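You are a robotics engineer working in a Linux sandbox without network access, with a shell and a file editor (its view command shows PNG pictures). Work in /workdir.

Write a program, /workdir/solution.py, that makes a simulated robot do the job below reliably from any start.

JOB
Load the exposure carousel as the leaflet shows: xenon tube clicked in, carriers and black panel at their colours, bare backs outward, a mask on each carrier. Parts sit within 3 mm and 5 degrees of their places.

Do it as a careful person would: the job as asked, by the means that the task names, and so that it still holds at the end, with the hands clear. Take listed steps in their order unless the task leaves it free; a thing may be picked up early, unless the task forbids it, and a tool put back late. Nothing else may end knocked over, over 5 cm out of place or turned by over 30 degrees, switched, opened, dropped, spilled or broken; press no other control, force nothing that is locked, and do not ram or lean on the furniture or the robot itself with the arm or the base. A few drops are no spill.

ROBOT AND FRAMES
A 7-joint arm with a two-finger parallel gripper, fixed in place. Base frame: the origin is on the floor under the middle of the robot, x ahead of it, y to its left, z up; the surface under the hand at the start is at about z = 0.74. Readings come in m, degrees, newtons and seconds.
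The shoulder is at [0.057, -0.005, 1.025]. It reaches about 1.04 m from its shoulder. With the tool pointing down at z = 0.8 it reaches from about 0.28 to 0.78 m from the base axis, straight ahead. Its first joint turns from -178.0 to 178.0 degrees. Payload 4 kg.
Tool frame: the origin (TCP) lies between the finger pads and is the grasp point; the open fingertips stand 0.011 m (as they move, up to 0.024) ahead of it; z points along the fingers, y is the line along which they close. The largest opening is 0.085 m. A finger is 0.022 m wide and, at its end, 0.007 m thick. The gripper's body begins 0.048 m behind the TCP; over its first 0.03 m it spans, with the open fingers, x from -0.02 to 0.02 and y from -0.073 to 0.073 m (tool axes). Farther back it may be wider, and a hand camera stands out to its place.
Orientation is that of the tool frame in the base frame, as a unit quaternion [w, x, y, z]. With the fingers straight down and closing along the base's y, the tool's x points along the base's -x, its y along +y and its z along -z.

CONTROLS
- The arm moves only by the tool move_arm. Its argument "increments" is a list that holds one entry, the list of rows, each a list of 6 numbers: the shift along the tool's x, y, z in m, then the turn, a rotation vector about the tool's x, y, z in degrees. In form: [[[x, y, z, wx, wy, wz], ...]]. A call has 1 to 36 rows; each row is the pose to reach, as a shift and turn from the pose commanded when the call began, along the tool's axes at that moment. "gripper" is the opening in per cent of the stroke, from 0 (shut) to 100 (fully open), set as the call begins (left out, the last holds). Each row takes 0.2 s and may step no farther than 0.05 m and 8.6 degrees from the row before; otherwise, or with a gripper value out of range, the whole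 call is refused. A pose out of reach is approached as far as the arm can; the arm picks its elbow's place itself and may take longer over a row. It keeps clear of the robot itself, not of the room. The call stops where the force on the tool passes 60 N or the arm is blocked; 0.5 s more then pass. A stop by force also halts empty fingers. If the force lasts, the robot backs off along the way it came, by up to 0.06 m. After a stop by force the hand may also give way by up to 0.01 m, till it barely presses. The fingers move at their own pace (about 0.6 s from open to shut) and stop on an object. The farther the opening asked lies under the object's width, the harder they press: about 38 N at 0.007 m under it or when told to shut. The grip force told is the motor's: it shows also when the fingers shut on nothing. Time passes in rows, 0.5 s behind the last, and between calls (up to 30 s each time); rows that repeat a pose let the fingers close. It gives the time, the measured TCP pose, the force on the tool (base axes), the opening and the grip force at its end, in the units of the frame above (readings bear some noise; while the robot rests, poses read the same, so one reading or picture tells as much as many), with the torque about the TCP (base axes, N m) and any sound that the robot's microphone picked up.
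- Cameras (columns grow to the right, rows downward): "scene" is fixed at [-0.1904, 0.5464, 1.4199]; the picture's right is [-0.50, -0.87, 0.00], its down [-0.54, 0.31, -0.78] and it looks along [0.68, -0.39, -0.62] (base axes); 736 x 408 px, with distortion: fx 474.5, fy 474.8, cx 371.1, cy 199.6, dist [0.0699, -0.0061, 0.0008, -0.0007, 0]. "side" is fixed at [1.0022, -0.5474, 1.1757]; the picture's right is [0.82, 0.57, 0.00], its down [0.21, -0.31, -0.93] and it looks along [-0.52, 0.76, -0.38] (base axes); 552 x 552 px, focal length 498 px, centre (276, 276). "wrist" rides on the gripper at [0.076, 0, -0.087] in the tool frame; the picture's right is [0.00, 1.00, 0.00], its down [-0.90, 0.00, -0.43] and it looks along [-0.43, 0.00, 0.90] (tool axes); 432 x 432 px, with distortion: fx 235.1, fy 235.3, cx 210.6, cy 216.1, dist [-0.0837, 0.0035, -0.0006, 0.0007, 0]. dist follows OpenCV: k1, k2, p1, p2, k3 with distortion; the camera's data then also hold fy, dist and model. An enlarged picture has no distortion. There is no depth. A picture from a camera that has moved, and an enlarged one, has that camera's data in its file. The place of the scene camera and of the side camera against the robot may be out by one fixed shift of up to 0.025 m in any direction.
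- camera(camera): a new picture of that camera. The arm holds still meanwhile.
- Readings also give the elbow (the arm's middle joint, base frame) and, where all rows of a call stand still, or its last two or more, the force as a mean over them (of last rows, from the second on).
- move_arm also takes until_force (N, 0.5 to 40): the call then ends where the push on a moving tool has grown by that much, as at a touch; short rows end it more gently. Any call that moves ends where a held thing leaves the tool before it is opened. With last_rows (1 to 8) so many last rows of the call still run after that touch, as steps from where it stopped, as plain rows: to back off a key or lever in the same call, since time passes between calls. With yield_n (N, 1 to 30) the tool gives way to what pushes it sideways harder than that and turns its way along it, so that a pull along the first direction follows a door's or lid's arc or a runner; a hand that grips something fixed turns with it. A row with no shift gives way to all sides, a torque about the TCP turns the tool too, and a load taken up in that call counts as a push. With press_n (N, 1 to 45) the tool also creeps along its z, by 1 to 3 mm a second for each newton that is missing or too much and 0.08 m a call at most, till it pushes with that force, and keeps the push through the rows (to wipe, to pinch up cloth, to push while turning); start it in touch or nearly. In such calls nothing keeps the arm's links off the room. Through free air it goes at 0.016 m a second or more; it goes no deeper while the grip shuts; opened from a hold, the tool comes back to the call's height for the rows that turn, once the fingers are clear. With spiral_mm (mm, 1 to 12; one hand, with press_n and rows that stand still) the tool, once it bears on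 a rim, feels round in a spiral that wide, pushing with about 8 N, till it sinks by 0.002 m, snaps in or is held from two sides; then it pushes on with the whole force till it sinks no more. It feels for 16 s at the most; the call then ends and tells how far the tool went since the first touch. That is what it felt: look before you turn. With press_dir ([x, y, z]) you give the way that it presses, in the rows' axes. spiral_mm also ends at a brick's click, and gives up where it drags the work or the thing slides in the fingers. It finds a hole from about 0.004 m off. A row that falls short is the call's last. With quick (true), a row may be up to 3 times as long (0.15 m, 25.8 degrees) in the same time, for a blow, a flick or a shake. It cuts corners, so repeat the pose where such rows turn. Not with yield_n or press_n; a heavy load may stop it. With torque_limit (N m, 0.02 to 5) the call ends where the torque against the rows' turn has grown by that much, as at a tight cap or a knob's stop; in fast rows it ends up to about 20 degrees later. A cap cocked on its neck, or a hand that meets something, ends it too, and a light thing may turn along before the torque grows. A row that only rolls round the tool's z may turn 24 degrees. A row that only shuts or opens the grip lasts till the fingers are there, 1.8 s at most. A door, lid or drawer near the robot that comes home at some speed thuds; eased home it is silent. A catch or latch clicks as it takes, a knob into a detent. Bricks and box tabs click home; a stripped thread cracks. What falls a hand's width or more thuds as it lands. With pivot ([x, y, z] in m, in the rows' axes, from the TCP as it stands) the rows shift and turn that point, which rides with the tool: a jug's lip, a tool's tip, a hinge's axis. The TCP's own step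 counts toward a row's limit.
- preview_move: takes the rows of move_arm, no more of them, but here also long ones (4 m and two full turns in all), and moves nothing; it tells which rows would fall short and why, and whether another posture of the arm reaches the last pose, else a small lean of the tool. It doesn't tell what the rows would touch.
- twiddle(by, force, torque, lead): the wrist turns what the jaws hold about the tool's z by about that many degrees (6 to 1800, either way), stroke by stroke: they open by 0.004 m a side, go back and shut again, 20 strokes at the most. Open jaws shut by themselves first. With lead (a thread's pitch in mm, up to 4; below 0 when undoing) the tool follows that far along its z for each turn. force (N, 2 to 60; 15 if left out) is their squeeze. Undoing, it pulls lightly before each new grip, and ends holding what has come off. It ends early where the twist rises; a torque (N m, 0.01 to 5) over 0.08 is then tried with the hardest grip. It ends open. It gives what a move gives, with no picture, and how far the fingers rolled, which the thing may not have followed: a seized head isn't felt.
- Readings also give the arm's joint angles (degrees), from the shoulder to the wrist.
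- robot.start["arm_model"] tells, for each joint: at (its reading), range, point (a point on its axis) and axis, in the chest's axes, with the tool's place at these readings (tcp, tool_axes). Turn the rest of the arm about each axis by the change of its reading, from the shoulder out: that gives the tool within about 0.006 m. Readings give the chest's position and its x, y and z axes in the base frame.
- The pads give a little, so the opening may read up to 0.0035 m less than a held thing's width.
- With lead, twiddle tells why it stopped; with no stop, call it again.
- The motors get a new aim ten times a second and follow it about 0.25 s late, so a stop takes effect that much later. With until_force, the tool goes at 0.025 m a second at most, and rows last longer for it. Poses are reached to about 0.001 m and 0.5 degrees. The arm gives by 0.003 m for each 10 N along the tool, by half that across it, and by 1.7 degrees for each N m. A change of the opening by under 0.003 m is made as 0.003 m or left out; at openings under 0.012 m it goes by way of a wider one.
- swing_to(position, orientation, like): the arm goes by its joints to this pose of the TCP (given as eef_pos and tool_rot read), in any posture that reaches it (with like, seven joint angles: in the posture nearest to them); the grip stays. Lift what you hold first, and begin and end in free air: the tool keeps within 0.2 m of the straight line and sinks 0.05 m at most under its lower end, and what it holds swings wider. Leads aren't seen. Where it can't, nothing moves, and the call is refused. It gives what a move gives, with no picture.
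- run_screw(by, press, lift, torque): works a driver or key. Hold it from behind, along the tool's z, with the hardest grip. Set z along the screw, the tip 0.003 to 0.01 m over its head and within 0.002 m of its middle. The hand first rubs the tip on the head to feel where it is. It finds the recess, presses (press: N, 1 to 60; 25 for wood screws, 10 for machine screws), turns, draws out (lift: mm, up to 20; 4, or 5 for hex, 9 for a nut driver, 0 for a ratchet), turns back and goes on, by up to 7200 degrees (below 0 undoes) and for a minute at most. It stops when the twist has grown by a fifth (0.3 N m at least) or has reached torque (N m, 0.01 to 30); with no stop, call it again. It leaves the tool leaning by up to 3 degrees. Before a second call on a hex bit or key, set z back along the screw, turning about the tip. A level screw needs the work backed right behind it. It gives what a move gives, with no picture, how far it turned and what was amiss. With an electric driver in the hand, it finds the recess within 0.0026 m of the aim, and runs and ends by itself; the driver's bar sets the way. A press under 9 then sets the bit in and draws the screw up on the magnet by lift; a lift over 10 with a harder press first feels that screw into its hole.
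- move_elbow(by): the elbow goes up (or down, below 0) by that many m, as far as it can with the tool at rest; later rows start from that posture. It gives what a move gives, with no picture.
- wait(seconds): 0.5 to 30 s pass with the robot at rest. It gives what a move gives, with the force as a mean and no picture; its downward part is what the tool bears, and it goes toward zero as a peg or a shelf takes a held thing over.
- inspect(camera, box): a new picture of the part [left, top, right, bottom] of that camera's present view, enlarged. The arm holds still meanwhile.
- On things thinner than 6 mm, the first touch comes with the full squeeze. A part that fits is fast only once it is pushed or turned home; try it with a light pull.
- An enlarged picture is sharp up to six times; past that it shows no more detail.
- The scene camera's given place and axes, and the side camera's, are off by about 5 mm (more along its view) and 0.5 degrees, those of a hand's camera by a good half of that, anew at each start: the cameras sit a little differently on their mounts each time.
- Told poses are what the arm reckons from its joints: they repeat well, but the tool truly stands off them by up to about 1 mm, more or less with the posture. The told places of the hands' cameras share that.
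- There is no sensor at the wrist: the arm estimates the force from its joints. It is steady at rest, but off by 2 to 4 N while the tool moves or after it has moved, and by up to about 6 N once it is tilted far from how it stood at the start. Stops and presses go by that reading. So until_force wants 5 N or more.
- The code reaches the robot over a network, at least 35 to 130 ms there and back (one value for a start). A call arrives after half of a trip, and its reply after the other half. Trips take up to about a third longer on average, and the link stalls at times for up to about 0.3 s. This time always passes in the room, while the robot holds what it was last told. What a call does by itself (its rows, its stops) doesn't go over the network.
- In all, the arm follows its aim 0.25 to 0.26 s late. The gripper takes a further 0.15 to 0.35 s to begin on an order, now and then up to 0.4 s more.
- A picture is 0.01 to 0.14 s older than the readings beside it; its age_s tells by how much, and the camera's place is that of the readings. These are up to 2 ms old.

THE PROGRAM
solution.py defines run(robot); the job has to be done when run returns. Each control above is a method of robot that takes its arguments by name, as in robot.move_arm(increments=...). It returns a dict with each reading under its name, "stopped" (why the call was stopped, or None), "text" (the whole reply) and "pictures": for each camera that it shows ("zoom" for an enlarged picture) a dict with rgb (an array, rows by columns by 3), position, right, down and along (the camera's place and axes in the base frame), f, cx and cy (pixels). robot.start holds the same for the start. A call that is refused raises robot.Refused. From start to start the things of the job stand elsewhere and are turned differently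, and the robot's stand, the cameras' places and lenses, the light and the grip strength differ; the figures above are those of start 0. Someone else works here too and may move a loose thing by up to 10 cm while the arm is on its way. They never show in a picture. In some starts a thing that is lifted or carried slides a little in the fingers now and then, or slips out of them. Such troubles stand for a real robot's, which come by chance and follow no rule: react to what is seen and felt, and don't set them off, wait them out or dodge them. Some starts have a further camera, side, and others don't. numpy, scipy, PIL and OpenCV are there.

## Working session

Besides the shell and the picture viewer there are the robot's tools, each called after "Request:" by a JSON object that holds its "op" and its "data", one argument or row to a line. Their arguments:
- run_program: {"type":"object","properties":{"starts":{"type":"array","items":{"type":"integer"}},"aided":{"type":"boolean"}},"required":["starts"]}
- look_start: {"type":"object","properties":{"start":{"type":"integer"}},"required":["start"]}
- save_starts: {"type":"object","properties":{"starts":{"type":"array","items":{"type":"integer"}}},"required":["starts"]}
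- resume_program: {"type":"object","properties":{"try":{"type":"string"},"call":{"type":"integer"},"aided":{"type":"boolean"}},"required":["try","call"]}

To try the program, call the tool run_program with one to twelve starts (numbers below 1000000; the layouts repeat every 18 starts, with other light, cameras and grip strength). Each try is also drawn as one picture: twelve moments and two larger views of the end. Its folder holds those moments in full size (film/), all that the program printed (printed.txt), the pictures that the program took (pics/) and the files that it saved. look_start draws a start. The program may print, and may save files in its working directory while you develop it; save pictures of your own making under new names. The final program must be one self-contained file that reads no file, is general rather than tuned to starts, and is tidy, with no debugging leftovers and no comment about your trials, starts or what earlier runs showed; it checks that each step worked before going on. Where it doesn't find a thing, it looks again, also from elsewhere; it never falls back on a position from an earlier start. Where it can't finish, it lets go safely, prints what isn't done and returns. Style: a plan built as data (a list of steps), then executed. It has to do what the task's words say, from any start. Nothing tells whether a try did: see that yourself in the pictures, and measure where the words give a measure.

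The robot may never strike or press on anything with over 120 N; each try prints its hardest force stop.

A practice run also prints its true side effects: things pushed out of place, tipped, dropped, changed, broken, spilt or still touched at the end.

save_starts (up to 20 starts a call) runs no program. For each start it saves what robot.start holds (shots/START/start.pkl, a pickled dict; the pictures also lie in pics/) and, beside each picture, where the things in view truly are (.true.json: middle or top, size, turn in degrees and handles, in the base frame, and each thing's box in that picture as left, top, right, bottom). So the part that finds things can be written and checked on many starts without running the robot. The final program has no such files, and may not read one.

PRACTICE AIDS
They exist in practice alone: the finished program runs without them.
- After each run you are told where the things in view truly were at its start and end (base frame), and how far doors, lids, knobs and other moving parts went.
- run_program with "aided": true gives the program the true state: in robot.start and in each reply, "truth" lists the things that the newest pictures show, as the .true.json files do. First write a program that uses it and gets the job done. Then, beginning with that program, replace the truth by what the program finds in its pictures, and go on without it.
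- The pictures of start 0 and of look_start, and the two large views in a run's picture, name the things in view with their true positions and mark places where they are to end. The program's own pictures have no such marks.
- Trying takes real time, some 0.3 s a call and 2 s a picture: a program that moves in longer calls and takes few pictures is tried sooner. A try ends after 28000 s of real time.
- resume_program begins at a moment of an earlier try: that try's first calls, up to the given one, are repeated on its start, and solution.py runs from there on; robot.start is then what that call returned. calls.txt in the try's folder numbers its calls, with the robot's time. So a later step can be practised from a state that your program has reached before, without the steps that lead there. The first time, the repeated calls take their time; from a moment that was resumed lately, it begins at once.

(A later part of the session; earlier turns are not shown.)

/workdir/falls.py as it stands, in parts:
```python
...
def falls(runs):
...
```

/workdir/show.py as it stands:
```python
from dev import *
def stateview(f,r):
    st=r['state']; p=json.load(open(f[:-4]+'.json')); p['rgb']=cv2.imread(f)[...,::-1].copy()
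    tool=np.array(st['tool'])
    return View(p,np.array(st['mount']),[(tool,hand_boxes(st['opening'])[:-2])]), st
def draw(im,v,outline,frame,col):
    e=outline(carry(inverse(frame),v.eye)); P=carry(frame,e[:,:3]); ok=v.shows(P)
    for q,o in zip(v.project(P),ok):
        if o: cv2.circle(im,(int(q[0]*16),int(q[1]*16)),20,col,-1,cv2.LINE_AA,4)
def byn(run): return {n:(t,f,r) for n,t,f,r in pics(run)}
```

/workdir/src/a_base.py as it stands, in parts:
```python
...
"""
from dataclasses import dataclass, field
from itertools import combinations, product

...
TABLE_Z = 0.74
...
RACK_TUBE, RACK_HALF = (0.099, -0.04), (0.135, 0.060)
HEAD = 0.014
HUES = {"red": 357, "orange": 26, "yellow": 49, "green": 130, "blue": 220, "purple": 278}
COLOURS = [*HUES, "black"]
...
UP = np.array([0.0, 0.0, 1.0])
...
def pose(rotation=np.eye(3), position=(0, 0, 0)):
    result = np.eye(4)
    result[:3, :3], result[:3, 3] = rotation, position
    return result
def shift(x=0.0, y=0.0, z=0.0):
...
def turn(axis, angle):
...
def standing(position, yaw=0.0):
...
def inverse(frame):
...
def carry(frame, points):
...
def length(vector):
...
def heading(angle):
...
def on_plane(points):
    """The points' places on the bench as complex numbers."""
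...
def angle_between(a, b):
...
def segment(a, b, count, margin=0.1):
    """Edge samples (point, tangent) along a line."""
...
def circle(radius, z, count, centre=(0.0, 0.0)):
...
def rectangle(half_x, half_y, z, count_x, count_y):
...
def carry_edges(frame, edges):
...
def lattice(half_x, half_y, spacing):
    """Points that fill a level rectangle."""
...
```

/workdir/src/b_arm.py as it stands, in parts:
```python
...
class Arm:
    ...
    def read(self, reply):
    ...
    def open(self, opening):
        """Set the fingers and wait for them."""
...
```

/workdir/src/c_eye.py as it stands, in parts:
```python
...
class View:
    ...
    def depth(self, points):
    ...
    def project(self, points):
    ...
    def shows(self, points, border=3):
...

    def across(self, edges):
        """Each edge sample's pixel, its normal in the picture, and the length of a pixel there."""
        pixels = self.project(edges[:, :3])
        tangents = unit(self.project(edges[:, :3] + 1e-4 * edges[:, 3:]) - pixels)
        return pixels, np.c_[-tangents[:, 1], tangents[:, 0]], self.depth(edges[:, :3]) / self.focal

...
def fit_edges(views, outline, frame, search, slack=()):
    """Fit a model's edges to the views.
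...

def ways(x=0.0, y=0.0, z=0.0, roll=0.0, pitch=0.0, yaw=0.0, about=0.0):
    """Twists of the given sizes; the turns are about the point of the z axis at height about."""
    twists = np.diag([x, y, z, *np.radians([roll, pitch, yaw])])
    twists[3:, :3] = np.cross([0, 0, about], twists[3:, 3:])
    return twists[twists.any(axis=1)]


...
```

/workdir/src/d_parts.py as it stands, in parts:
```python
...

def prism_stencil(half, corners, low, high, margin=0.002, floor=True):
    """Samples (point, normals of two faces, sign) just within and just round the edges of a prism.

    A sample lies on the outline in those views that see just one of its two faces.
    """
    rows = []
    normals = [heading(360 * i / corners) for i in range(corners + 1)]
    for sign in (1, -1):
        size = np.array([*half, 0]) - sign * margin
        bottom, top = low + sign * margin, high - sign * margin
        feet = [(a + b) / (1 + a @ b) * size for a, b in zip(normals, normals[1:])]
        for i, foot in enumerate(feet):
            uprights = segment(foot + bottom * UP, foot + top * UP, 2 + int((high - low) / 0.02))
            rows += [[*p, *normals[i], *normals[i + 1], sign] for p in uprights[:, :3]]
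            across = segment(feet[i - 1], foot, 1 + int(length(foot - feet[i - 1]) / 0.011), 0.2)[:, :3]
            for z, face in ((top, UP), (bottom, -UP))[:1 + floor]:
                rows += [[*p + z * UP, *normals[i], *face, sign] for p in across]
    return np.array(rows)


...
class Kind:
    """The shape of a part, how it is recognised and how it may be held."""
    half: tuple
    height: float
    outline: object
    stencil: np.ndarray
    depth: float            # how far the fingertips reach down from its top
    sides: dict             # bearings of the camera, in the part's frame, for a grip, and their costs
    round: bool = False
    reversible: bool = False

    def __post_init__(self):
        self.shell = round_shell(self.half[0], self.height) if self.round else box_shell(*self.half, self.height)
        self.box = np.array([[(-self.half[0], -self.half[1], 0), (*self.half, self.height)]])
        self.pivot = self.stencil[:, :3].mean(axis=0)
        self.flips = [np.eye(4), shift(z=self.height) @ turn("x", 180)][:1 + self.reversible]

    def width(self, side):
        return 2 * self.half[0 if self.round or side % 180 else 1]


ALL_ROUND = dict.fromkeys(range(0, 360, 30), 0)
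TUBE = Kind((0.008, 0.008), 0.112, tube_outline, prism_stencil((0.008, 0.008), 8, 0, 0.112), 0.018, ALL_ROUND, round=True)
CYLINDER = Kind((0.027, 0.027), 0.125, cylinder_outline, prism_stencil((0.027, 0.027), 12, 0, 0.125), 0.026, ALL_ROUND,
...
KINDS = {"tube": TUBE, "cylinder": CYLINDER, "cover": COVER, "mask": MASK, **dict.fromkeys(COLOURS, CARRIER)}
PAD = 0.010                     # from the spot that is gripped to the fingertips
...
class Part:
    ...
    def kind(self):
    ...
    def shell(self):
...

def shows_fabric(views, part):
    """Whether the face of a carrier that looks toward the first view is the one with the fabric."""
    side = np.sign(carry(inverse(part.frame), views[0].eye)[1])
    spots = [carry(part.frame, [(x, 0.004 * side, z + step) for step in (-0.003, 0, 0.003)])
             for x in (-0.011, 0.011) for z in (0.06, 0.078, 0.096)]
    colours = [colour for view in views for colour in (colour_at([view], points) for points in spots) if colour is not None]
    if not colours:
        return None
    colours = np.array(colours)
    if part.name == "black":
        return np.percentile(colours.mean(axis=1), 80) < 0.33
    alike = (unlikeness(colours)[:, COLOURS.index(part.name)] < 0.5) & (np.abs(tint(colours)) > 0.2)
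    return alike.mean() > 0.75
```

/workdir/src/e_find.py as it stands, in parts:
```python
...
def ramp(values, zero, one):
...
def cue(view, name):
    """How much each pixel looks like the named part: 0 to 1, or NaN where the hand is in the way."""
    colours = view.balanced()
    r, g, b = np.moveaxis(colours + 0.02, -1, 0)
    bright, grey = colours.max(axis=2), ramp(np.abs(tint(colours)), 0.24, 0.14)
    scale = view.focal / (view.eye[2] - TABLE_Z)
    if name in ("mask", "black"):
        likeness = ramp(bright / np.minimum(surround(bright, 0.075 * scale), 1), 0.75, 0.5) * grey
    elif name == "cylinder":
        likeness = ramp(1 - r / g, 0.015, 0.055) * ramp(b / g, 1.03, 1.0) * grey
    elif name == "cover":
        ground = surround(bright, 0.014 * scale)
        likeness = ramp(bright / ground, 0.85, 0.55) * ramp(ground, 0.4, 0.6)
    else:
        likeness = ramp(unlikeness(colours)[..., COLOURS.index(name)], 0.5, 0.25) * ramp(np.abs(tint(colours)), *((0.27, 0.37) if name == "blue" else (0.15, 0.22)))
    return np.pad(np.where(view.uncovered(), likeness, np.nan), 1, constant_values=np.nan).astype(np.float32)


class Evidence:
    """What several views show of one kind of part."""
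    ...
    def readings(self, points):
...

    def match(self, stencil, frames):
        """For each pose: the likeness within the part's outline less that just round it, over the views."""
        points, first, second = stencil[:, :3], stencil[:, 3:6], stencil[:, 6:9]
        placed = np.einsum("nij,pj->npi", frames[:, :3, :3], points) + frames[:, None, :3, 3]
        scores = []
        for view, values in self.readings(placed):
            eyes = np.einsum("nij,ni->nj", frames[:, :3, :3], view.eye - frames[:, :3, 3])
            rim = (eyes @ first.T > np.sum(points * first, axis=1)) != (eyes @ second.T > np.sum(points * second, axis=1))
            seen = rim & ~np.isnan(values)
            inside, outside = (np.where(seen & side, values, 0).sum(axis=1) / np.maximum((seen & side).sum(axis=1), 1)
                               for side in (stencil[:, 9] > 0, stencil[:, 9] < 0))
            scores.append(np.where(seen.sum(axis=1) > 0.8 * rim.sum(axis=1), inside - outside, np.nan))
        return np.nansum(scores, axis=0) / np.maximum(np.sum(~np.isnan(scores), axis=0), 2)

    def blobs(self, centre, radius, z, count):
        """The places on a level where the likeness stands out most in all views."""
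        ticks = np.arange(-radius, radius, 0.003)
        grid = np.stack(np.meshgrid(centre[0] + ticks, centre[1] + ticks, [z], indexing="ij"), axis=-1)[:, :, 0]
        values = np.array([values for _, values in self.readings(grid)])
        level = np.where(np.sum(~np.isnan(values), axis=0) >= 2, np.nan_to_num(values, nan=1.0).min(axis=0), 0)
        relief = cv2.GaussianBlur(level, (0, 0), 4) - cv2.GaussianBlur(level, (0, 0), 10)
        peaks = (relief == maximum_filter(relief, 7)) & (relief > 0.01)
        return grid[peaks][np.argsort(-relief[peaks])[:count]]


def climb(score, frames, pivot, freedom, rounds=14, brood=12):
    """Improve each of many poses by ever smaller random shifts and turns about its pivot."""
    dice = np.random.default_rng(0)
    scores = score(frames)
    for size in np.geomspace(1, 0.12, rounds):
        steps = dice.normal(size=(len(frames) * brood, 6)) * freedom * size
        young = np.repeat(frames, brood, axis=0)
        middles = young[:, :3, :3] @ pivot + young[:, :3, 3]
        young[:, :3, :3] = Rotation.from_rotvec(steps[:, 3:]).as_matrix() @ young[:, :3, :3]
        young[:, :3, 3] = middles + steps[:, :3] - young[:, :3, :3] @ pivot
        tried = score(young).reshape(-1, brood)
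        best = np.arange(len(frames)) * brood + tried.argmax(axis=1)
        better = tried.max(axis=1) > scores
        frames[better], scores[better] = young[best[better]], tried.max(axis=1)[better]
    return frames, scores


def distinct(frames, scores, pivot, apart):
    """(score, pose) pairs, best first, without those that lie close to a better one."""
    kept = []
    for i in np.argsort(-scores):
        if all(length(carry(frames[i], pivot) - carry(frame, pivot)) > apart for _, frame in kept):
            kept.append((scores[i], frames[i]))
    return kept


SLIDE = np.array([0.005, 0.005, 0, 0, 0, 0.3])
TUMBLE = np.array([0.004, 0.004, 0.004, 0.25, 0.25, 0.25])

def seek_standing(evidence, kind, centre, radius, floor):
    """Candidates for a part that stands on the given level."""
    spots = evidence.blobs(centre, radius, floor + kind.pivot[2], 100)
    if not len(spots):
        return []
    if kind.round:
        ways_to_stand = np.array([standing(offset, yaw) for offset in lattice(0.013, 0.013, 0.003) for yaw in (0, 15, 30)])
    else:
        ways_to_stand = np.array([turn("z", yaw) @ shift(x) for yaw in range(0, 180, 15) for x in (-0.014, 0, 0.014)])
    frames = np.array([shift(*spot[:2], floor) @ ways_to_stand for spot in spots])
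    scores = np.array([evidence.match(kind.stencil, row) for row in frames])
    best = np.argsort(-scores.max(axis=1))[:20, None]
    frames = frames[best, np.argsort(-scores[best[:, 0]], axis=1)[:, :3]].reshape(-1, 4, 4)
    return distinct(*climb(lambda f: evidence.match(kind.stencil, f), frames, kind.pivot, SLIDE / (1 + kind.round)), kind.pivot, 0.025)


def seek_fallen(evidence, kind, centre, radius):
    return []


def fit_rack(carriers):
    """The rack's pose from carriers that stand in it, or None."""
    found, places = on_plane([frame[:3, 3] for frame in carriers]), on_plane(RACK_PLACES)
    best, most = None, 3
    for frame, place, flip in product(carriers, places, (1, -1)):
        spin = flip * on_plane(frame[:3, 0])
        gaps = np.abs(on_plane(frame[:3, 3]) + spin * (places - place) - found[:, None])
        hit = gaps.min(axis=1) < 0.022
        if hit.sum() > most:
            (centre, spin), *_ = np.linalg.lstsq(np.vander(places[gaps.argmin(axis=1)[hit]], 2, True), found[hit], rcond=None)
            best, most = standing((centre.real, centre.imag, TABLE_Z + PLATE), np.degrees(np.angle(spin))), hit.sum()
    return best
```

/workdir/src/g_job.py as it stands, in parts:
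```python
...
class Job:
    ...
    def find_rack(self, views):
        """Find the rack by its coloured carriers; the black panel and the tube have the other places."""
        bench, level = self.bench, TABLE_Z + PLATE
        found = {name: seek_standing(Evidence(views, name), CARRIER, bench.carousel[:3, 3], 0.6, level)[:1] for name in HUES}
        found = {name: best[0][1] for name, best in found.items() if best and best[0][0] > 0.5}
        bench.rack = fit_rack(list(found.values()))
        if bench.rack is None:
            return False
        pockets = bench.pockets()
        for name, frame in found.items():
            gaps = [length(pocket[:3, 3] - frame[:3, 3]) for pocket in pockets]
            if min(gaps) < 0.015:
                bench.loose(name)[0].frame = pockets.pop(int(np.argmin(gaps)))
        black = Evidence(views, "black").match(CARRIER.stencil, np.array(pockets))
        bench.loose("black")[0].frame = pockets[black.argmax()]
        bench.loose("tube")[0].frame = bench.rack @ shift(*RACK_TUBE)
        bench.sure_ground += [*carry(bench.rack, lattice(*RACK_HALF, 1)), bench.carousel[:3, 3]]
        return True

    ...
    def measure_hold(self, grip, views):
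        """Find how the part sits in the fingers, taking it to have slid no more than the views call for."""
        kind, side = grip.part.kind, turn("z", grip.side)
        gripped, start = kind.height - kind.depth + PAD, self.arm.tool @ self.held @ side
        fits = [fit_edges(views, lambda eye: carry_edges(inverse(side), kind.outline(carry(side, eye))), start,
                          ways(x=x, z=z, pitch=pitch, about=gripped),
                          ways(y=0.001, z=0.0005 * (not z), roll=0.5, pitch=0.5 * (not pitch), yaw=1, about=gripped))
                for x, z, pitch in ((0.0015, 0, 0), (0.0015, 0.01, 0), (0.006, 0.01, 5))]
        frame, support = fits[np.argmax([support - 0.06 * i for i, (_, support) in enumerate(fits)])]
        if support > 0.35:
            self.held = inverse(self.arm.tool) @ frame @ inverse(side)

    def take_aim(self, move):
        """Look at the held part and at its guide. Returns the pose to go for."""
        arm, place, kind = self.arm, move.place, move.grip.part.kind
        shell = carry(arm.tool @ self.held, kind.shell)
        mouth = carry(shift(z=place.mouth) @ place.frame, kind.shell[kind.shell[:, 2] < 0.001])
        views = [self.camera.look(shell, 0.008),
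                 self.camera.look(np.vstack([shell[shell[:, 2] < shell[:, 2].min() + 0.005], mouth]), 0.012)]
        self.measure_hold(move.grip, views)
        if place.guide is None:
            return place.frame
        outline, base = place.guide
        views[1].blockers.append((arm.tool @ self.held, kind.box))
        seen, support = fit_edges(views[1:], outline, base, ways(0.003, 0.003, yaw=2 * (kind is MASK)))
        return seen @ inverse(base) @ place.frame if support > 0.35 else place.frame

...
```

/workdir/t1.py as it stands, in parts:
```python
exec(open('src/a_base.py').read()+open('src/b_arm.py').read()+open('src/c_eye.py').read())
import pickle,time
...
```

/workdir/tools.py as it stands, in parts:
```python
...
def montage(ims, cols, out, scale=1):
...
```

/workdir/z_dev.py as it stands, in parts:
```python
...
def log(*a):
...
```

View /workdir/m1.png

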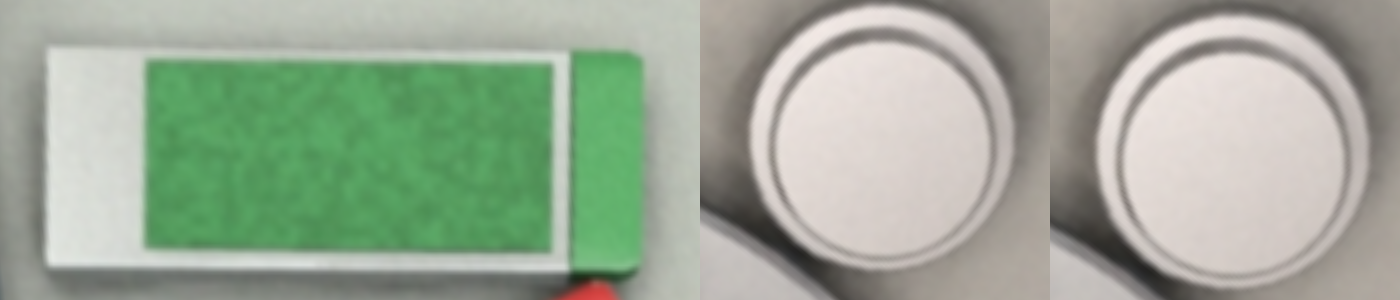

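```bash
cd /workdir && python3 - <<'E'
def sub(p,a,b):
    s=open(p).read(); assert s.count(a)==1,(p,a,s.count(a)); open(p,'w').write(s.replace(a,b))
sub('src/a_base.py','from itertools import','from functools import cached_property\nfrom itertools import')
sub('src/a_base.py','from dataclasses import dataclass, field','from dataclasses import dataclass')
sub('src/a_base.py','HEAD = 0.014\n','HEAD, FABRIC = 0.014, (0.019, 0.020, 0.1015)    # a carrier\'s coloured head; its fabric\'s half width, foot and top\n')
sub('src/c_eye.py','''    def across(self, edges):''','''    @cached_property
    def edge_gaps(self):
        """For eight directions: how many pixels it is to the nearest edge that runs about that way."""
        level = np.log(self.image + 25)
        slopes = np.stack([cv2.Sobel(level, cv2.CV_32F, *order) for order in ((1, 0), (0, 1))])
        dx, dy = np.take_along_axis(slopes, np.hypot(*slopes).argmax(axis=2)[None, ..., None], axis=3)[..., 0]
        faint = max(0.06, 2.2 * np.median(np.hypot(dx, dy)))
        edges = cv2.Canny(*[(2000 * d).astype(np.int16) for d in (dx, dy)], 2000 * faint, 3600 * faint, L2gradient=True) > 0
        runs = np.arctan2(dx, -dy) * 8 / np.pi
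        return np.array([cv2.distanceTransform((~edges | (np.abs((runs - k + 4) % 8 - 4) > 0.9)).astype(np.uint8), cv2.DIST_L2, 3)
                         for k in range(8)])

    def across(self, edges):''')
sub('src/c_eye.py','''def ways(x=0.0, y=0.0, z=0.0, roll=0.0, pitch=0.0, yaw=0.0, about=0.0):
    """Twists of the given sizes; the turns are about the point of the z axis at height about."""
    twists = np.diag([x, y, z, *np.radians([roll, pitch, yaw])])
    twists[3:, :3] = np.cross([0, 0, about], twists[3:, 3:])
    return twists[twists.any(axis=1)]''','''def ways(x=0.0, y=0.0, z=0.0, roll=0.0, pitch=0.0, yaw=0.0, about=np.eye(4)):
    """Twists of the given sizes, along and round the axes of the frame about."""
    twists = np.diag([x, y, z, *np.radians([roll, pitch, yaw])])
    shifts, turns = twists[:, :3] @ about[:3, :3].T, twists[:, 3:] @ about[:3, :3].T
    return np.c_[shifts + np.cross(about[:3, 3], turns), turns][twists.any(axis=1)]''')
s=open('src/d_parts.py').read()
a=s.index('def prism_stencil('); b=s.index('    round: bool = False')
s=s[:a]+'''def stencil(samples, first, second, sign):
    """Rows of an edge sample, the normals of two faces, and 1 within a part, -1 just round it or 0 on its edge.

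    A row counts in those views that see just one of its two faces.
    """
    return np.c_[samples, np.tile([*first, *second, sign], (len(samples), 1))]


def prism_stencil(half, corners, low, high, signs=(1, 0, -1), floor=True):
    rows = []
    normals = [heading(360 * i / corners) for i in range(corners + 1)]
    for sign in signs:
        size, bottom, top = np.array([*half, 0]) - sign * 0.002, low + sign * 0.002, high - sign * 0.002
        feet = [(a + b) / (1 + a @ b) * size for a, b in zip(normals, normals[1:])]
        for i, foot in enumerate(feet):
            uprights = segment(foot + bottom * UP, foot + top * UP, 2 + int((high - low) / 0.02))
            rows.append(stencil(uprights, normals[i], normals[i + 1], sign))
            across = segment(feet[i - 1], foot, 1 + int(length(foot - feet[i - 1]) / 0.011), 0.2)
            for z, face in ((top, UP), (bottom, -UP))[:1 + floor]:
                rows.append(stencil(carry_edges(shift(z=z), across), normals[i], face, sign))
    return np.vstack(rows)


def face_stencil(samples, normal, sign):
    return stencil(samples, normal, (0, 0, 0), sign)


def fabric_border(y, inset=0.0, count=5):
    half, low, high = FABRIC
    border = rectangle(half - inset, (high - low) / 2 - inset, 0, 2, count)
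    return carry_edges(shift(y=y, z=(low + high) / 2) @ turn("x", 90), border)


def tube_stencil():
    return np.vstack([prism_stencil((0.0077, 0.0077), 8, 0, 0.025), prism_stencil((0.0077, 0.0077), 8, 0.094, 0.112, [0]),
                      *[stencil(segment(0.007 * heading(a + 22.5) + 0.03 * UP, 0.007 * heading(a + 22.5) + 0.09 * UP, 4),
                                heading(a), heading(a + 45), 0) for a in range(0, 360, 45)]])


def cover_stencil():
    blanks = np.vstack([circle(0.007, 0.02, 8), circle(0.015, 0.02, 16)[1::2], circle(0.0225, 0.02, 8)])
    return np.vstack([face_stencil(circle(0.015, 0.02, 8), UP, 1), face_stencil(blanks, UP, -1),
                      prism_stencil((0.027, 0.027), 12, 0.01, 0.02, [0])])


def carrier_stencil():
    half, front, back = (0.0225, 0.004), (0, -1, 0), (0, 1, 0)
    return np.vstack([HEAD_STENCIL, prism_stencil(half, 4, 0, 0.120 - HEAD, [0]), face_stencil(fabric_border(-0.004), front, 0),
                      face_stencil(fabric_border(-0.004, 0.004, 3), front, 1), face_stencil(fabric_border(0.004, 0.004, 3), back, -1),
                      face_stencil(segment((-0.018, -0.004, 0.012), (0.018, -0.004, 0.012), 4), front, -1)])


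HEAD_STENCIL = prism_stencil((0.0225, 0.004), 4, 0.120 - HEAD, 0.120, floor=False)


@dataclass(eq=False)
class Kind:
    """The shape of a part, how it is recognised and how it may be held."""
    half: tuple
    height: float
    outline: object
    stencil: np.ndarray
    spots: tuple            # the heights on its axis where it catches the eye
    depth: float            # how far the fingertips reach down from its top
    sides: dict             # bearings of the camera, in the part's frame, for a grip, and their costs
'''+s[b:]
s=s.replace('''        self.pivot = self.stencil[:, :3].mean(axis=0)
''','''        self.pivot = self.spots[0] * UP
''')
a=s.index('TUBE = Kind('); b=s.index('KINDS = ')
s=s[:a]+'''TUBE = Kind((0.008, 0.008), 0.112, tube_outline, tube_stencil(), (0.0125, 0.103), 0.018, ALL_ROUND, round=True)
CYLINDER = Kind((0.027, 0.027), 0.125, cylinder_outline, prism_stencil((0.0265, 0.0265), 12, 0, 0.125), (0.0625, 0.025),
                0.026, ALL_ROUND, round=True, reversible=True)
COVER = Kind((0.028, 0.028), 0.020, cover_outline, cover_stencil(), (0.020,), 0.010, ALL_ROUND, round=True)
CARRIER = Kind((0.0225, 0.004), 0.120, carrier_outline, carrier_stencil(), (0.113, 0.097, 0.040), 0.028,
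               {90: 0, 270: 2, 0: 16, 180: 16})
MASK = Kind((0.0251, 0.0066), 0.038, mask_outline, prism_stencil((0.0251, 0.0066), 4, 0, 0.038), (0.019,), 0.020,
            {0: 0, 180: 0, 90: 2, 270: 2}, reversible=True)
'''+s[b:]
s=s[:s.index('\n\ndef shows_fabric')]+'\n\n'
open('src/d_parts.py','w').write(s)

s=open('src/e_find.py').read()
s=s.replace('''    elif name == "cover":''','''    elif name == "tube":
        ground = cv2.medianBlur(np.clip(100 * bright, 0, 255).astype(np.uint8), int(0.05 * scale) | 1) / 100 + 0.1
        likeness = ramp((bright + 0.1) / ground, 1.05, 1.2) * grey
    elif name == "cover":''')
a=s.index('    def match(self, stencil, frames):'); b=s.index('    def blobs(')
s=s[:a]+'''    def lay(self, stencil, frames):
        """Lay a stencil at each pose. For each view: the points, which of them count, and the likeness there."""
        points, first, second = stencil[:, :3], stencil[:, 6:9], stencil[:, 9:12]
        placed = points @ frames[:, :3, :3].transpose(0, 2, 1) + frames[:, None, :3, 3]
        for view, values in self.readings(placed):
            eyes = np.einsum("nij,ni->nj", frames[:, :3, :3], view.eye - frames[:, :3, 3])
            counts = (eyes @ first.T > np.sum(points * first, axis=1)) != (eyes @ second.T > np.sum(points * second, axis=1))
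            yield view, placed, counts, values

    def match(self, stencil, frames):
        """For each pose: the likeness within the part's outline less that just round it, over the views."""
        stencil, scores = stencil[stencil[:, 12] != 0], []
        for _, _, counts, values in self.lay(stencil, frames):
            seen = counts & ~np.isnan(values)
            inside, outside = (np.where(seen & side, values, 0).sum(axis=1) / np.maximum((seen & side).sum(axis=1), 1)
                               for side in (stencil[:, 12] > 0, stencil[:, 12] < 0))
            scores.append(np.where(seen.sum(axis=1) > 0.8 * counts.sum(axis=1), inside - outside, np.nan))
        return np.nansum(scores, axis=0) / np.maximum(np.sum(~np.isnan(scores), axis=0), 2)

    def trace(self, stencil, frames, blur):
        """For each pose: the share of the part's outline that has an edge within about blur of it."""
        stencil, found, seen, whole = stencil[stencil[:, 12] == 0], 0, 0, 0
        ahead = 1e-3 * stencil[:, 3:6] @ frames[:, :3, :3].transpose(0, 2, 1)
        for view, placed, counts, values in self.lay(stencil, frames):
            rows, columns = np.nonzero(counts & ~np.isnan(values))
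            points = placed[rows, columns]
            pixels = view.project(points)
            runs = np.rint(np.angle(on_plane(view.project(points + ahead[rows, columns]) - pixels)) * 8 / np.pi).astype(int) % 8
            gaps = view.edge_gaps[runs, (pixels[:, 1] + 0.5).astype(int), (pixels[:, 0] + 0.5).astype(int)]
            found += np.bincount(rows, 1 / (1 + (gaps * view.depth(points) / view.focal / blur) ** 2), len(frames))
            seen, whole = seen + np.bincount(rows, minlength=len(frames)), np.maximum(whole, counts.sum(axis=1))
        return found / np.maximum(seen, 2 * whole + 1)

    def fits(self, kind, frames, blur):
        """How well each pose explains the views, by colour and by edges, without sinking into the bench."""
        sunk = np.maximum(0, TABLE_Z - 0.001 - (frames[:, 2, :3] @ kind.shell[::3].T).min(axis=1) - frames[:, 2, 3])
        share = 0.25 if kind is TUBE else 0.5
        return share * self.match(kind.stencil, frames) + (1 - share) * self.trace(kind.stencil, frames, blur) - 20 * sunk

'''+s[b:]
a=s.index('def seek_standing('); b=s.index('def fit_rack(')
s=s[:a]+'''def seek_standing(evidence, kind, centre, radius, floor):
    """Candidates for a part that stands on the given level."""
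    def score(frames):
        return evidence.match(HEAD_STENCIL if kind is CARRIER else kind.stencil, frames)

    spots = evidence.blobs(centre, radius, [floor + kind.pivot[2]], 100)
    if not len(spots):
        return []
    if kind.round:
        ways_to_stand = np.array([standing(offset, yaw) for offset in lattice(0.013, 0.013, 0.003) for yaw in (0, 15, 30)])
    else:
        ways_to_stand = np.array([turn("z", yaw) @ shift(x) for yaw in range(0, 180, 15) for x in (-0.014, 0, 0.014)])
    frames = np.array([shift(*spot[:2], floor) @ ways_to_stand for spot in spots])
    scores = np.array([score(row) for row in frames])
    best = np.argsort(-scores.max(axis=1))[:20, None]
    frames = frames[best, np.argsort(-scores[best[:, 0]], axis=1)[:, :3]].reshape(-1, 4, 4)
    return distinct(*climb(score, frames, kind.pivot, SLIDE / (1 + kind.round)), kind.pivot, 0.025)


def refine(evidence, kind, frames):
    """Candidates from rough poses of a part that may lie any way."""
    middle = kind.height / 2 * UP
    for blur, size, pivot, count in ((0.004, 1.0, kind.pivot, 60), (0.002, 0.4, middle, 20), (0.001, 0.12, middle, 20)):
        frames, scores = climb(lambda f: evidence.fits(kind, f, blur), frames, pivot, TUMBLE * size)
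        frames, scores = frames[np.argsort(-scores)[:count]], np.sort(scores)[::-1][:count]
    return distinct(frames, scores, middle, 0.02)


def seek_fallen(evidence, kind, centre, radius):
    """Candidates for a part that may lie, lean or stand any way."""
    leans = [turn("x", a) @ turn("z", b) for a in (0, 25, 55, 75, 90, 105, 125) for b in ((0,) if kind.round else (0, 90, 180))]
    poses = np.array([turn("z", yaw) @ lean @ shift(z=-spot) for yaw in range(0, 360, 15) for lean in leans for spot in kind.spots])
    seeds = []
    for spot in evidence.blobs(centre, radius, TABLE_Z + np.arange(0.007, kind.height + 0.03, 0.012), 30):
        frames = shift(*spot) @ poses
        seeds += list(frames[np.argsort(-evidence.fits(kind, frames, 0.005))[:5]])
    return refine(evidence, kind, np.array(seeds)) if seeds else []


'''+s[b:]
a=s.index('    def blobs('); b=s.index('def climb(')
s=s[:a]+'''    def blobs(self, centre, radius, levels, count):
        """The points on the levels where the likeness stands out most in all views."""
        ticks, reliefs = np.arange(-radius, radius, 0.003), []
        grid = np.stack(np.meshgrid(centre[0] + ticks, centre[1] + ticks, levels, indexing="ij"), axis=-1)
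        for layer in np.moveaxis(grid, 2, 0):
            values = np.array([values for _, values in self.readings(layer)])
            agreed = np.where(np.sum(~np.isnan(values), axis=0) >= 2, np.nan_to_num(values, nan=1.0).min(axis=0), 0)
            reliefs.append(cv2.GaussianBlur(agreed, (0, 0), 4) - cv2.GaussianBlur(agreed, (0, 0), 10))
        relief = np.stack(reliefs, axis=-1)
        peaks = (relief == maximum_filter(relief, (7, 7, 3))) & (relief > 0.01)
        return grid[peaks][np.argsort(-relief[peaks])[:count]]


'''+s[b:]
open('src/e_find.py','w').write(s)
s=open('src/g_job.py').read()
a=s.index('        kind, side = grip.part.kind, turn("z", grip.side)'); b=s.index('    def take_aim(')
s=s[:a]+'''        kind = grip.part.kind
        pads = standing((0, 0, kind.height - kind.depth + PAD), grip.side)
        fits = [fit_edges(views, kind.outline, self.arm.tool @ self.held, ways(x=x, z=z, pitch=pitch, about=pads),
                          ways(y=0.001, z=0.0005 * (not z), roll=0.5, pitch=0.5 * (not pitch), yaw=1, about=pads))
                for x, z, pitch in ((0.0015, 0, 0), (0.0015, 0.01, 0), (0.006, 0.01, 5))]
        frame, support = fits[np.argmax([support - 0.06 * i for i, (_, support) in enumerate(fits)])]
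        if support > 0.35:
            self.held = inverse(self.arm.tool) @ frame

'''+s[b:]
s=s.replace('.match(CARRIER.stencil, np.array(pockets))','.match(HEAD_STENCIL, np.array(pockets))')
open('src/g_job.py','w').write(s)
E
cat > t18.py <<'E'
from falls import *
which=sys.argv[1].split(','); F=falls(sorted(glob.glob(sys.argv[2] if len(sys.argv)>2 else 'runs/010_*')))
for i,f in enumerate(F):
    t=f['true']
    if not t or t['centre'][2]<.7 or not (f['name'] in which or 'carrier' in which and f['name'] in HUES): continue
    V=[stateview(fn,r)[0] for n,fn,r in f['g']]; k=KINDS[f['name']]; t0=time.time()
    nv=sum(v.shows(np.array([t['centre']]),20)[0] for v in V)
    if nv<2: continue
    C=seek_fallen(Evidence(V,f['name']),k,f['spot'],0.2)
    d=[length(carry(c,(0,0,k.height/2))-t['centre']) for s,c in C]
    j=int(np.argmin(d)) if d else -1
    tl=angle_between(C[j][1][:3,2],UP) if C else 0
    print(i,f['name'],'v%d'%nv,'t%d/%.0f'%(t['tilt'],tl),'rank',j,'d%.0f'%(d[j]*1000) if d else '',[round(float(s),2) for s,c in C[:max(2,min(j+1,4))]],'%.0fs'%(time.time()-t0),flush=True)
E
(python3 t18.py carrier > o1.txt 2>&1 & python3 t18.py black,tube,cylinder,cover > o2.txt 2>&1; wait); cat o1.txt o2.txt
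```

```text
3 blue v4 t0/1 rank 0 d2 [0.68] 1s
4 yellow v4 t90/89 rank 0 d1 [0.85, 0.29] 1s
6 red v4 t90/89 rank 4 d3 [0.63, 0.57, 0.4, 0.39] 1s
7 orange v4 t12/11 rank 0 d2 [0.84] 1s
8 purple v4 t0/1 rank 0 d1 [0.67] 1s
9 green v4 t18/18 rank 0 d2 [0.71, 0.68] 1s
17 blue v4 t0/1 rank 0 d1 [0.69] 1s
18 yellow v2 t95/91 rank 0 d4 [0.79, 0.48] 1s
19 purple v4 t89/98 rank 0 d10 [0.76, 0.7] 1s
21 red v4 t0/1 rank 0 d2 [0.8] 1s
22 orange v4 t0/1 rank 0 d1 [0.83] 1s
23 green v4 t8/8 rank 0 d3 [0.75, 0.62] 1s
33 blue v4 t0/0 rank 0 d3 [0.71] 1s
34 yellow v4 t0/0 rank 0 d2 [0.84, 0.6] 1s
35 purple v4 t8/37 rank 0 d34 [0.64, 0.64] 1s
37 red v4 t0/0 rank 0 d3 [0.82, 0.66] 1s
38 orange v4 t0/0 rank 0 d2 [0.85] 1s
39 green v4 t0/6 rank 0 d5 [0.74] 1s
47 blue v4 t6/6 rank 0 d1 [0.76, 0.65] 1s
48 yellow v4 t0/1 rank 0 d1 [0.83, 0.62] 1s
50 purple v4 t0/1 rank 0 d1 [0.67] 1s
51 red v4 t0/1 rank 0 d0 [0.8] 1s
52 orange v4 t0/1 rank 0 d1 [0.81, 0.64] 1s
53 green v4 t90/88 rank 0 d1 [0.87, 0.72] 1s
62 blue v4 t90/90 rank 0 d1 [0.87, 0.67] 1s
63 purple v4 t91/92 rank 0 d1 [0.9, 0.67] 1s
64 yellow v4 t8/8 rank 0 d2 [0.82, 0.4] 1s
65 red v4 t90/92 rank 0 d2 [0.86, 0.69] 1s
66 orange v4 t84/83 rank 0 d2 [0.88, 0.72] 1s
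68 green v4 t90/90 rank 0 d2 [0.87, 0.64] 1s
78 blue v4 t111/112 rank 0 d1 [0.84] 1s
79 yellow v3 t90/93 rank 0 d5 [0.84, 0.68] 1s
82 red v4 t90/91 rank 0 d1 [0.88] 1s
83 orange v4 t72/72 rank 0 d1 [0.89, 0.58] 1s
0 tube v4 t0/45 rank 11 d40 [0.45, 0.44, 0.39, 0.37] 2s
1 cylinder v4 t90/90 rank 0 d11 [0.47, 0.31] 2s
2 cover v4 t180/61 rank 3 d61 [0.4, 0.35, 0.31, 0.3] 1s
5 black v4 t0/1 rank 0 d11 [0.58, 0.57] 4s
15 tube v4 t24/24 rank 0 d1 [0.74, 0.43] 1s
20 black v4 t90/90 rank 0 d1 [0.72, 0.53] 3s
30 tube v4 t0/1 rank 0 d3 [0.6, 0.51] 1s
32 cover v4 t0/2 rank 0 d3 [0.92, 0.34] 1s
36 black v4 t62/101 rank 7 d39 [0.63, 0.54, 0.46, 0.44] 3s
44 tube v4 t72/72 rank 0 d1 [0.74, 0.48] 2s
45 cylinder v4 t0/0 rank 0 d1 [0.69, 0.36] 2s
46 cover v4 t0/3 rank 0 d1 [0.85, 0.34] 1s
49 black v4 t90/96 rank 6 d15 [0.57, 0.54, 0.54, 0.5] 4s
59 tube v4 t0/0 rank 0 d2 [0.65, 0.49] 2s
Traceback (most recent call last):
  File "/workdir/t18.py", line 9, in <module>
    C=seek_fallen(Evidence(V,f['name']),k,f['spot'],0.2)
  File "<string>", line 1018, in seek_fallen
  File "<string>", line 938, in fits
  File "<string>", line 930, in trace
numpy._core._exceptions._UFuncOutputCastingError: Cannot cast ufunc 'add' output from dtype('float64') to dtype('int64') with casting rule 'same_kind'
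```

```bash
cd /workdir && python3 - <<'E'
s=open('src/e_find.py').read()
s=s.replace('stencil[stencil[:, 12] == 0], 0, 0, 0','stencil[stencil[:, 12] == 0], 0.0, 0, 0')
a=s.index('def distinct('); b=s.index('SLIDE = ')
s=s[:a]+'''def distinct(frames, scores, points, apart):
    """(score, pose) pairs, best first, without those that put the points close to where a better one has them."""
    places, kept = np.array([carry(frame, points) for frame in frames]).reshape(len(frames), -1), []
    for i in np.argsort(-scores):
        if (np.linalg.norm(places[kept] - places[i], axis=1) > apart).all():
            kept.append(i)
    return [(scores[i], frames[i]) for i in kept]


'''+s[b:]
a=s.index('def refine('); b=s.index('def fit_rack(')
s=s[:a]+'''def refine(evidence, kind, frames):
    """Candidates from rough poses of a part that may lie any way."""
    middle = kind.height / 2 * UP
    swings = [shift(*kind.pivot) @ turn("x", a) @ turn("z", b) @ shift(*-kind.pivot) for a in (0, -20, 20, 180) for b in (0, 90, 180)]
    for blur, size, pivot, count in ((0.004, 1.0, kind.pivot, 50), (0.002, 0.6, kind.pivot, 50), (0.0015, 0.25, middle, 20),
                                     (0.001, 0.08, middle, 20)):
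        frames, scores = climb(lambda f: evidence.fits(kind, f, blur), frames, pivot, TUMBLE * size)
        found = distinct(frames, scores, kind.box[0] * (0, 1 - kind.round, 1), 0.006)[:count]
        frames = np.array([frame for _, frame in found] + [frame @ swing for _, frame in found[:8] for swing in swings if size == 1])
    return found


def seek_fallen(evidence, kind, centre, radius):
    """Candidates for a part that may lie, lean or stand any way."""
    leans = [turn("x", a) @ turn("z", b) for a in (0, 25, 55, 75, 90, 105, 125) for b in ((0,) if kind.round else (0, 90, 180))]
    poses = np.array([turn("z", yaw) @ lean @ shift(z=-spot) for yaw in range(0, 360, 15) for lean in leans for spot in kind.spots])
    seeds = []
    for spot in evidence.blobs(centre, radius, TABLE_Z + np.arange(0.007, kind.height + 0.03, 0.012), 50):
        frames = shift(*spot) @ poses
        seeds += list(frames[np.argsort(-evidence.fits(kind, frames, 0.005))[:6]])
    return refine(evidence, kind, np.array(seeds)) if seeds else []


'''+s[b:]
open('src/e_find.py','w').write(s)
s=open('t18.py').read()
s=s.replace("    d=[length","""    kn=[carry(np.array(q[1]),(0,0,KINDS[q[0]].height/2)) for q in f['state']['parts'] if q[1] is not None]+[np.array(o['true']['centre']) for o in F[:i] if o['run']==f['run'] and o['true']]
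    C=[(s,c) for s,c in C if all(length(carry(c,(0,0,k.height/2))-q)>0.015 for q in kn)]
    d=[length""")
s=s.replace("print(i,f['name'],","print(i,f['name'][:3],").replace("'%.0fs'%(time.time()-t0),flush=True)","'%.0fs'%(time.time()-t0),flush=True,end='; ')")
open('t18.py','w').write(s)
E
(python3 t18.py carrier,black > o1.txt 2>&1 & python3 t18.py tube,cylinder,cover,mask > o2.txt 2>&1; wait); cat o1.txt; echo; cat o2.txt
```

```text
3 blu v4 t0/1 rank 3 d2 [0.71, 0.7, 0.68, 0.67] 1s; 4 yel v4 t90/90 rank 0 d1 [0.84, 0.82] 3s; 5 bla v4 t0/1 rank 0 d5 [0.66, 0.65] 6s; 6 red v4 t90/91 rank 18 d31 [0.6, 0.58, 0.58, 0.57] 2s; 7 ora v4 t12/12 rank 0 d2 [0.83, 0.83] 1s; 8 pur v4 t0/1 rank 2 d2 [0.69, 0.68, 0.67] 1s; 9 gre v4 t18/17 rank 8 d3 [0.7, 0.68, 0.68, 0.68] 2s; 17 blu v4 t0/1 rank 0 d1 [0.7, 0.69] 2s; 18 yel v2 t95/94 rank 12 d1 [0.8, 0.79, 0.74, 0.73] 2s; 19 pur v4 t89/90 rank 0 d1 [0.82, 0.73] 2s; 20 bla v4 t90/90 rank 0 d2 [0.74, 0.66] 4s; 21 red v4 t0/1 rank 6 d2 [0.8, 0.77, 0.67, 0.64] 1s; 22 ora v4 t0/1 rank 0 d2 [0.83, 0.73] 1s; 23 gre v4 t8/7 rank 3 d2 [0.76, 0.73, 0.69, 0.69] 1s; 33 blu v4 t0/1 rank 6 d2 [0.71, 0.69, 0.68, 0.68] 2s; 34 yel v4 t0/0 rank 0 d3 [0.83, 0.8] 2s; 35 pur v4 t8/8 rank 3 d2 [0.7, 0.68, 0.66, 0.66] 2s; 36 bla v4 t62/62 rank 0 d2 [0.67, 0.63] 4s; 37 red v4 t0/1 rank 0 d3 [0.81, 0.69] 2s; 38 ora v4 t0/0 rank 0 d4 [0.85, 0.72] 1s; 39 gre v4 t0/3 rank 2 d3 [0.75, 0.7, 0.7] 1s; 47 blu v4 t6/7 rank 0 d1 [0.77, 0.7] 3s; 48 yel v4 t0/2 rank 0 d2 [0.82, 0.63] 1s; 49 bla v4 t90/90 rank 0 d3 [0.76, 0.61] 6s; 50 pur v4 t0/1 rank 7 d2 [0.74, 0.7, 0.67, 0.67] 1s; 51 red v4 t0/0 rank 1 d2 [0.79, 0.78] 1s; 52 ora v4 t0/1 rank 0 d2 [0.8, 0.69] 1s; 53 gre v4 t90/90 rank 0 d1 [0.88, 0.85] 1s; 62 blu v4 t90/90 rank 0 d1 [0.88, 0.67] 2s; 63 pur v4 t91/92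 rank 0 d1 [0.9, 0.85] 2s; 64 yel v4 t8/7 rank 0 d1 [0.82, 0.68] 3s; 65 red v4 t90/90 rank 0 d1 [0.87, 0.69] 1s; 66 ora v4 t84/83 rank 0 d2 [0.89, 0.72] 1s; 67 bla v4 t0/1 rank 0 d3 [0.71, 0.63] 4s; 68 gre v4 t90/90 rank 0 d2 [0.88, 0.71] 2s; 78 blu v4 t111/111 rank 1 d1 [0.84, 0.83] 1s; 79 yel v3 t90/92 rank 3 d4 [0.85, 0.79, 0.5, 0.5] 1s; 81 bla v4 t0/2 rank 0 d2 [0.62, 0.56] 4s; 82 red v4 t90/91 rank 0 d1 [0.89, 0.86] 1s; 83 ora v4 t72/70 rank 0 d2 [0.9, 0.89] 3s; 
0 tub v4 t0/0 rank 0 d21 [0.51, 0.46] 4s; 1 cyl v4 t90/90 rank 1 d2 [0.64, 0.63] 7s; 2 cov v4 t180/32 rank 17 d66 [0.48, 0.47, 0.45, 0.44] 2s; 10 mas v4 t0/105 rank 16 d9 [0.53, 0.5, 0.5, 0.5] 2s; 11 mas v4 t90/0 rank -1  [] 2s; 12 mas v4 t90/84 rank 18 d117 [0.55, 0.55, 0.54, 0.53] 2s; 13 mas v4 t90/104 rank 19 d252 [0.67, 0.64, 0.63, 0.63] 2s; 15 tub v4 t24/24 rank 0 d2 [0.76, 0.55] 2s; 24 mas v4 t90/0 rank -1  [] 2s; 25 mas v4 t90/0 rank -1  [] 2s; 26 mas v4 t180/175 rank 3 d1 [0.72, 0.71, 0.71, 0.71] 2s; 27 mas v4 t0/1 rank 3 d1 [0.7, 0.7, 0.7, 0.69] 1s; 29 mas v4 t90/90 rank 0 d212 [0.44] 2s; 30 tub v4 t0/0 rank 0 d3 [0.65, 0.56] 2s; 32 cov v4 t0/2 rank 0 d2 [0.91, 0.42] 1s; 40 mas v4 t90/115 rank 13 d152 [0.6, 0.6, 0.58, 0.57] 2s; 41 mas v4 t125/1 rank 15 d80 [0.7, 0.7, 0.68, 0.67] 2s; 42 mas v4 t90/106 rank 17 d155 [0.49, 0.48, 0.46, 0.45] 1s; 43 mas v4 t0/33 rank 0 d5 [0.48, 0.47] 1s; 44 tub v4 t72/72 rank 0 d1 [0.74, 0.61] 4s; 45 cyl v4 t0/0 rank 0 d1 [0.71, 0.7] 6s; 46 cov v4 t0/3 rank 0 d1 [0.85, 0.36] 2s; 55 mas v4 t90/0 rank -1  [] 2s; 56 mas v4 t0/0 rank 1 d1 [0.72, 0.72] 2s; 57 mas v4 t90/41 rank 11 d142 [0.56, 0.55, 0.55, 0.55] 2s; 58 mas v4 t90/68 rank 6 d42 [0.47, 0.44, 0.44, 0.43] 2s; 59 tub v4 t0/1 rank 0 d2 [0.65, 0.52] 4s; 61 cov v4 t0/0 rank 0 d1 [0.88, 0.41] 1s; 69 mas v4 t90/24 rank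 4 d148 [0.61, 0.61, 0.6, 0.57] 2s; 70 mas v4 t75/31 rank 17 d29 [0.53, 0.53, 0.52, 0.52] 2s; 71 mas v4 t90/89 rank 3 d278 [0.7, 0.7, 0.69, 0.68] 2s; 72 mas v4 t90/89 rank 1 d2 [0.59, 0.56] 2s; 73 mas v4 t90/142 rank 2 d144 [0.44, 0.44, 0.43] 2s; 74 mas v4 t94/20 rank 17 d58 [0.55, 0.55, 0.54, 0.54] 3s; 75 tub v4 t0/0 rank 0 d2 [0.59, 0.51] 4s; 76 cyl v4 t84/84 rank 1 d1 [0.68, 0.67] 4s; 77 cov v4 t0/1 rank 0 d1 [0.89, 0.39] 2s; 85 mas v4 t90/0 rank -1  [] 2s; 86 mas v4 t90/87 rank 0 d64 [0.62, 0.61] 2s; 89 mas v4 t90/98 rank 3 d134 [0.38, 0.34, 0.33, 0.32] 1s; 
```

```bash
cd /workdir && cat > t16.py <<'E'
from falls import *
F=falls(sorted(glob.glob('runs/010_*'))); ims=[]
for i in (10,11,12,13,24,41,55,58,70,85):
  f=F[i]
  for k in (0,2):
    n,fn,r=f['g'][k]; v,st=stateview(fn,r); q=v.project(np.array(f['true']['centre'])); im=cv2.imread(fn)
    im=cv2.resize(cv2.getRectSubPix(im,(110,110),(float(q[0]),float(q[1]))),(220,220),interpolation=cv2.INTER_CUBIC); cv2.putText(im,str(i),(3,14),0,.5,(0,255,255),1); ims.append(im)
montage(ims,6,'m1.png')
E
python3 t16.py
```

```text
(no output)
```

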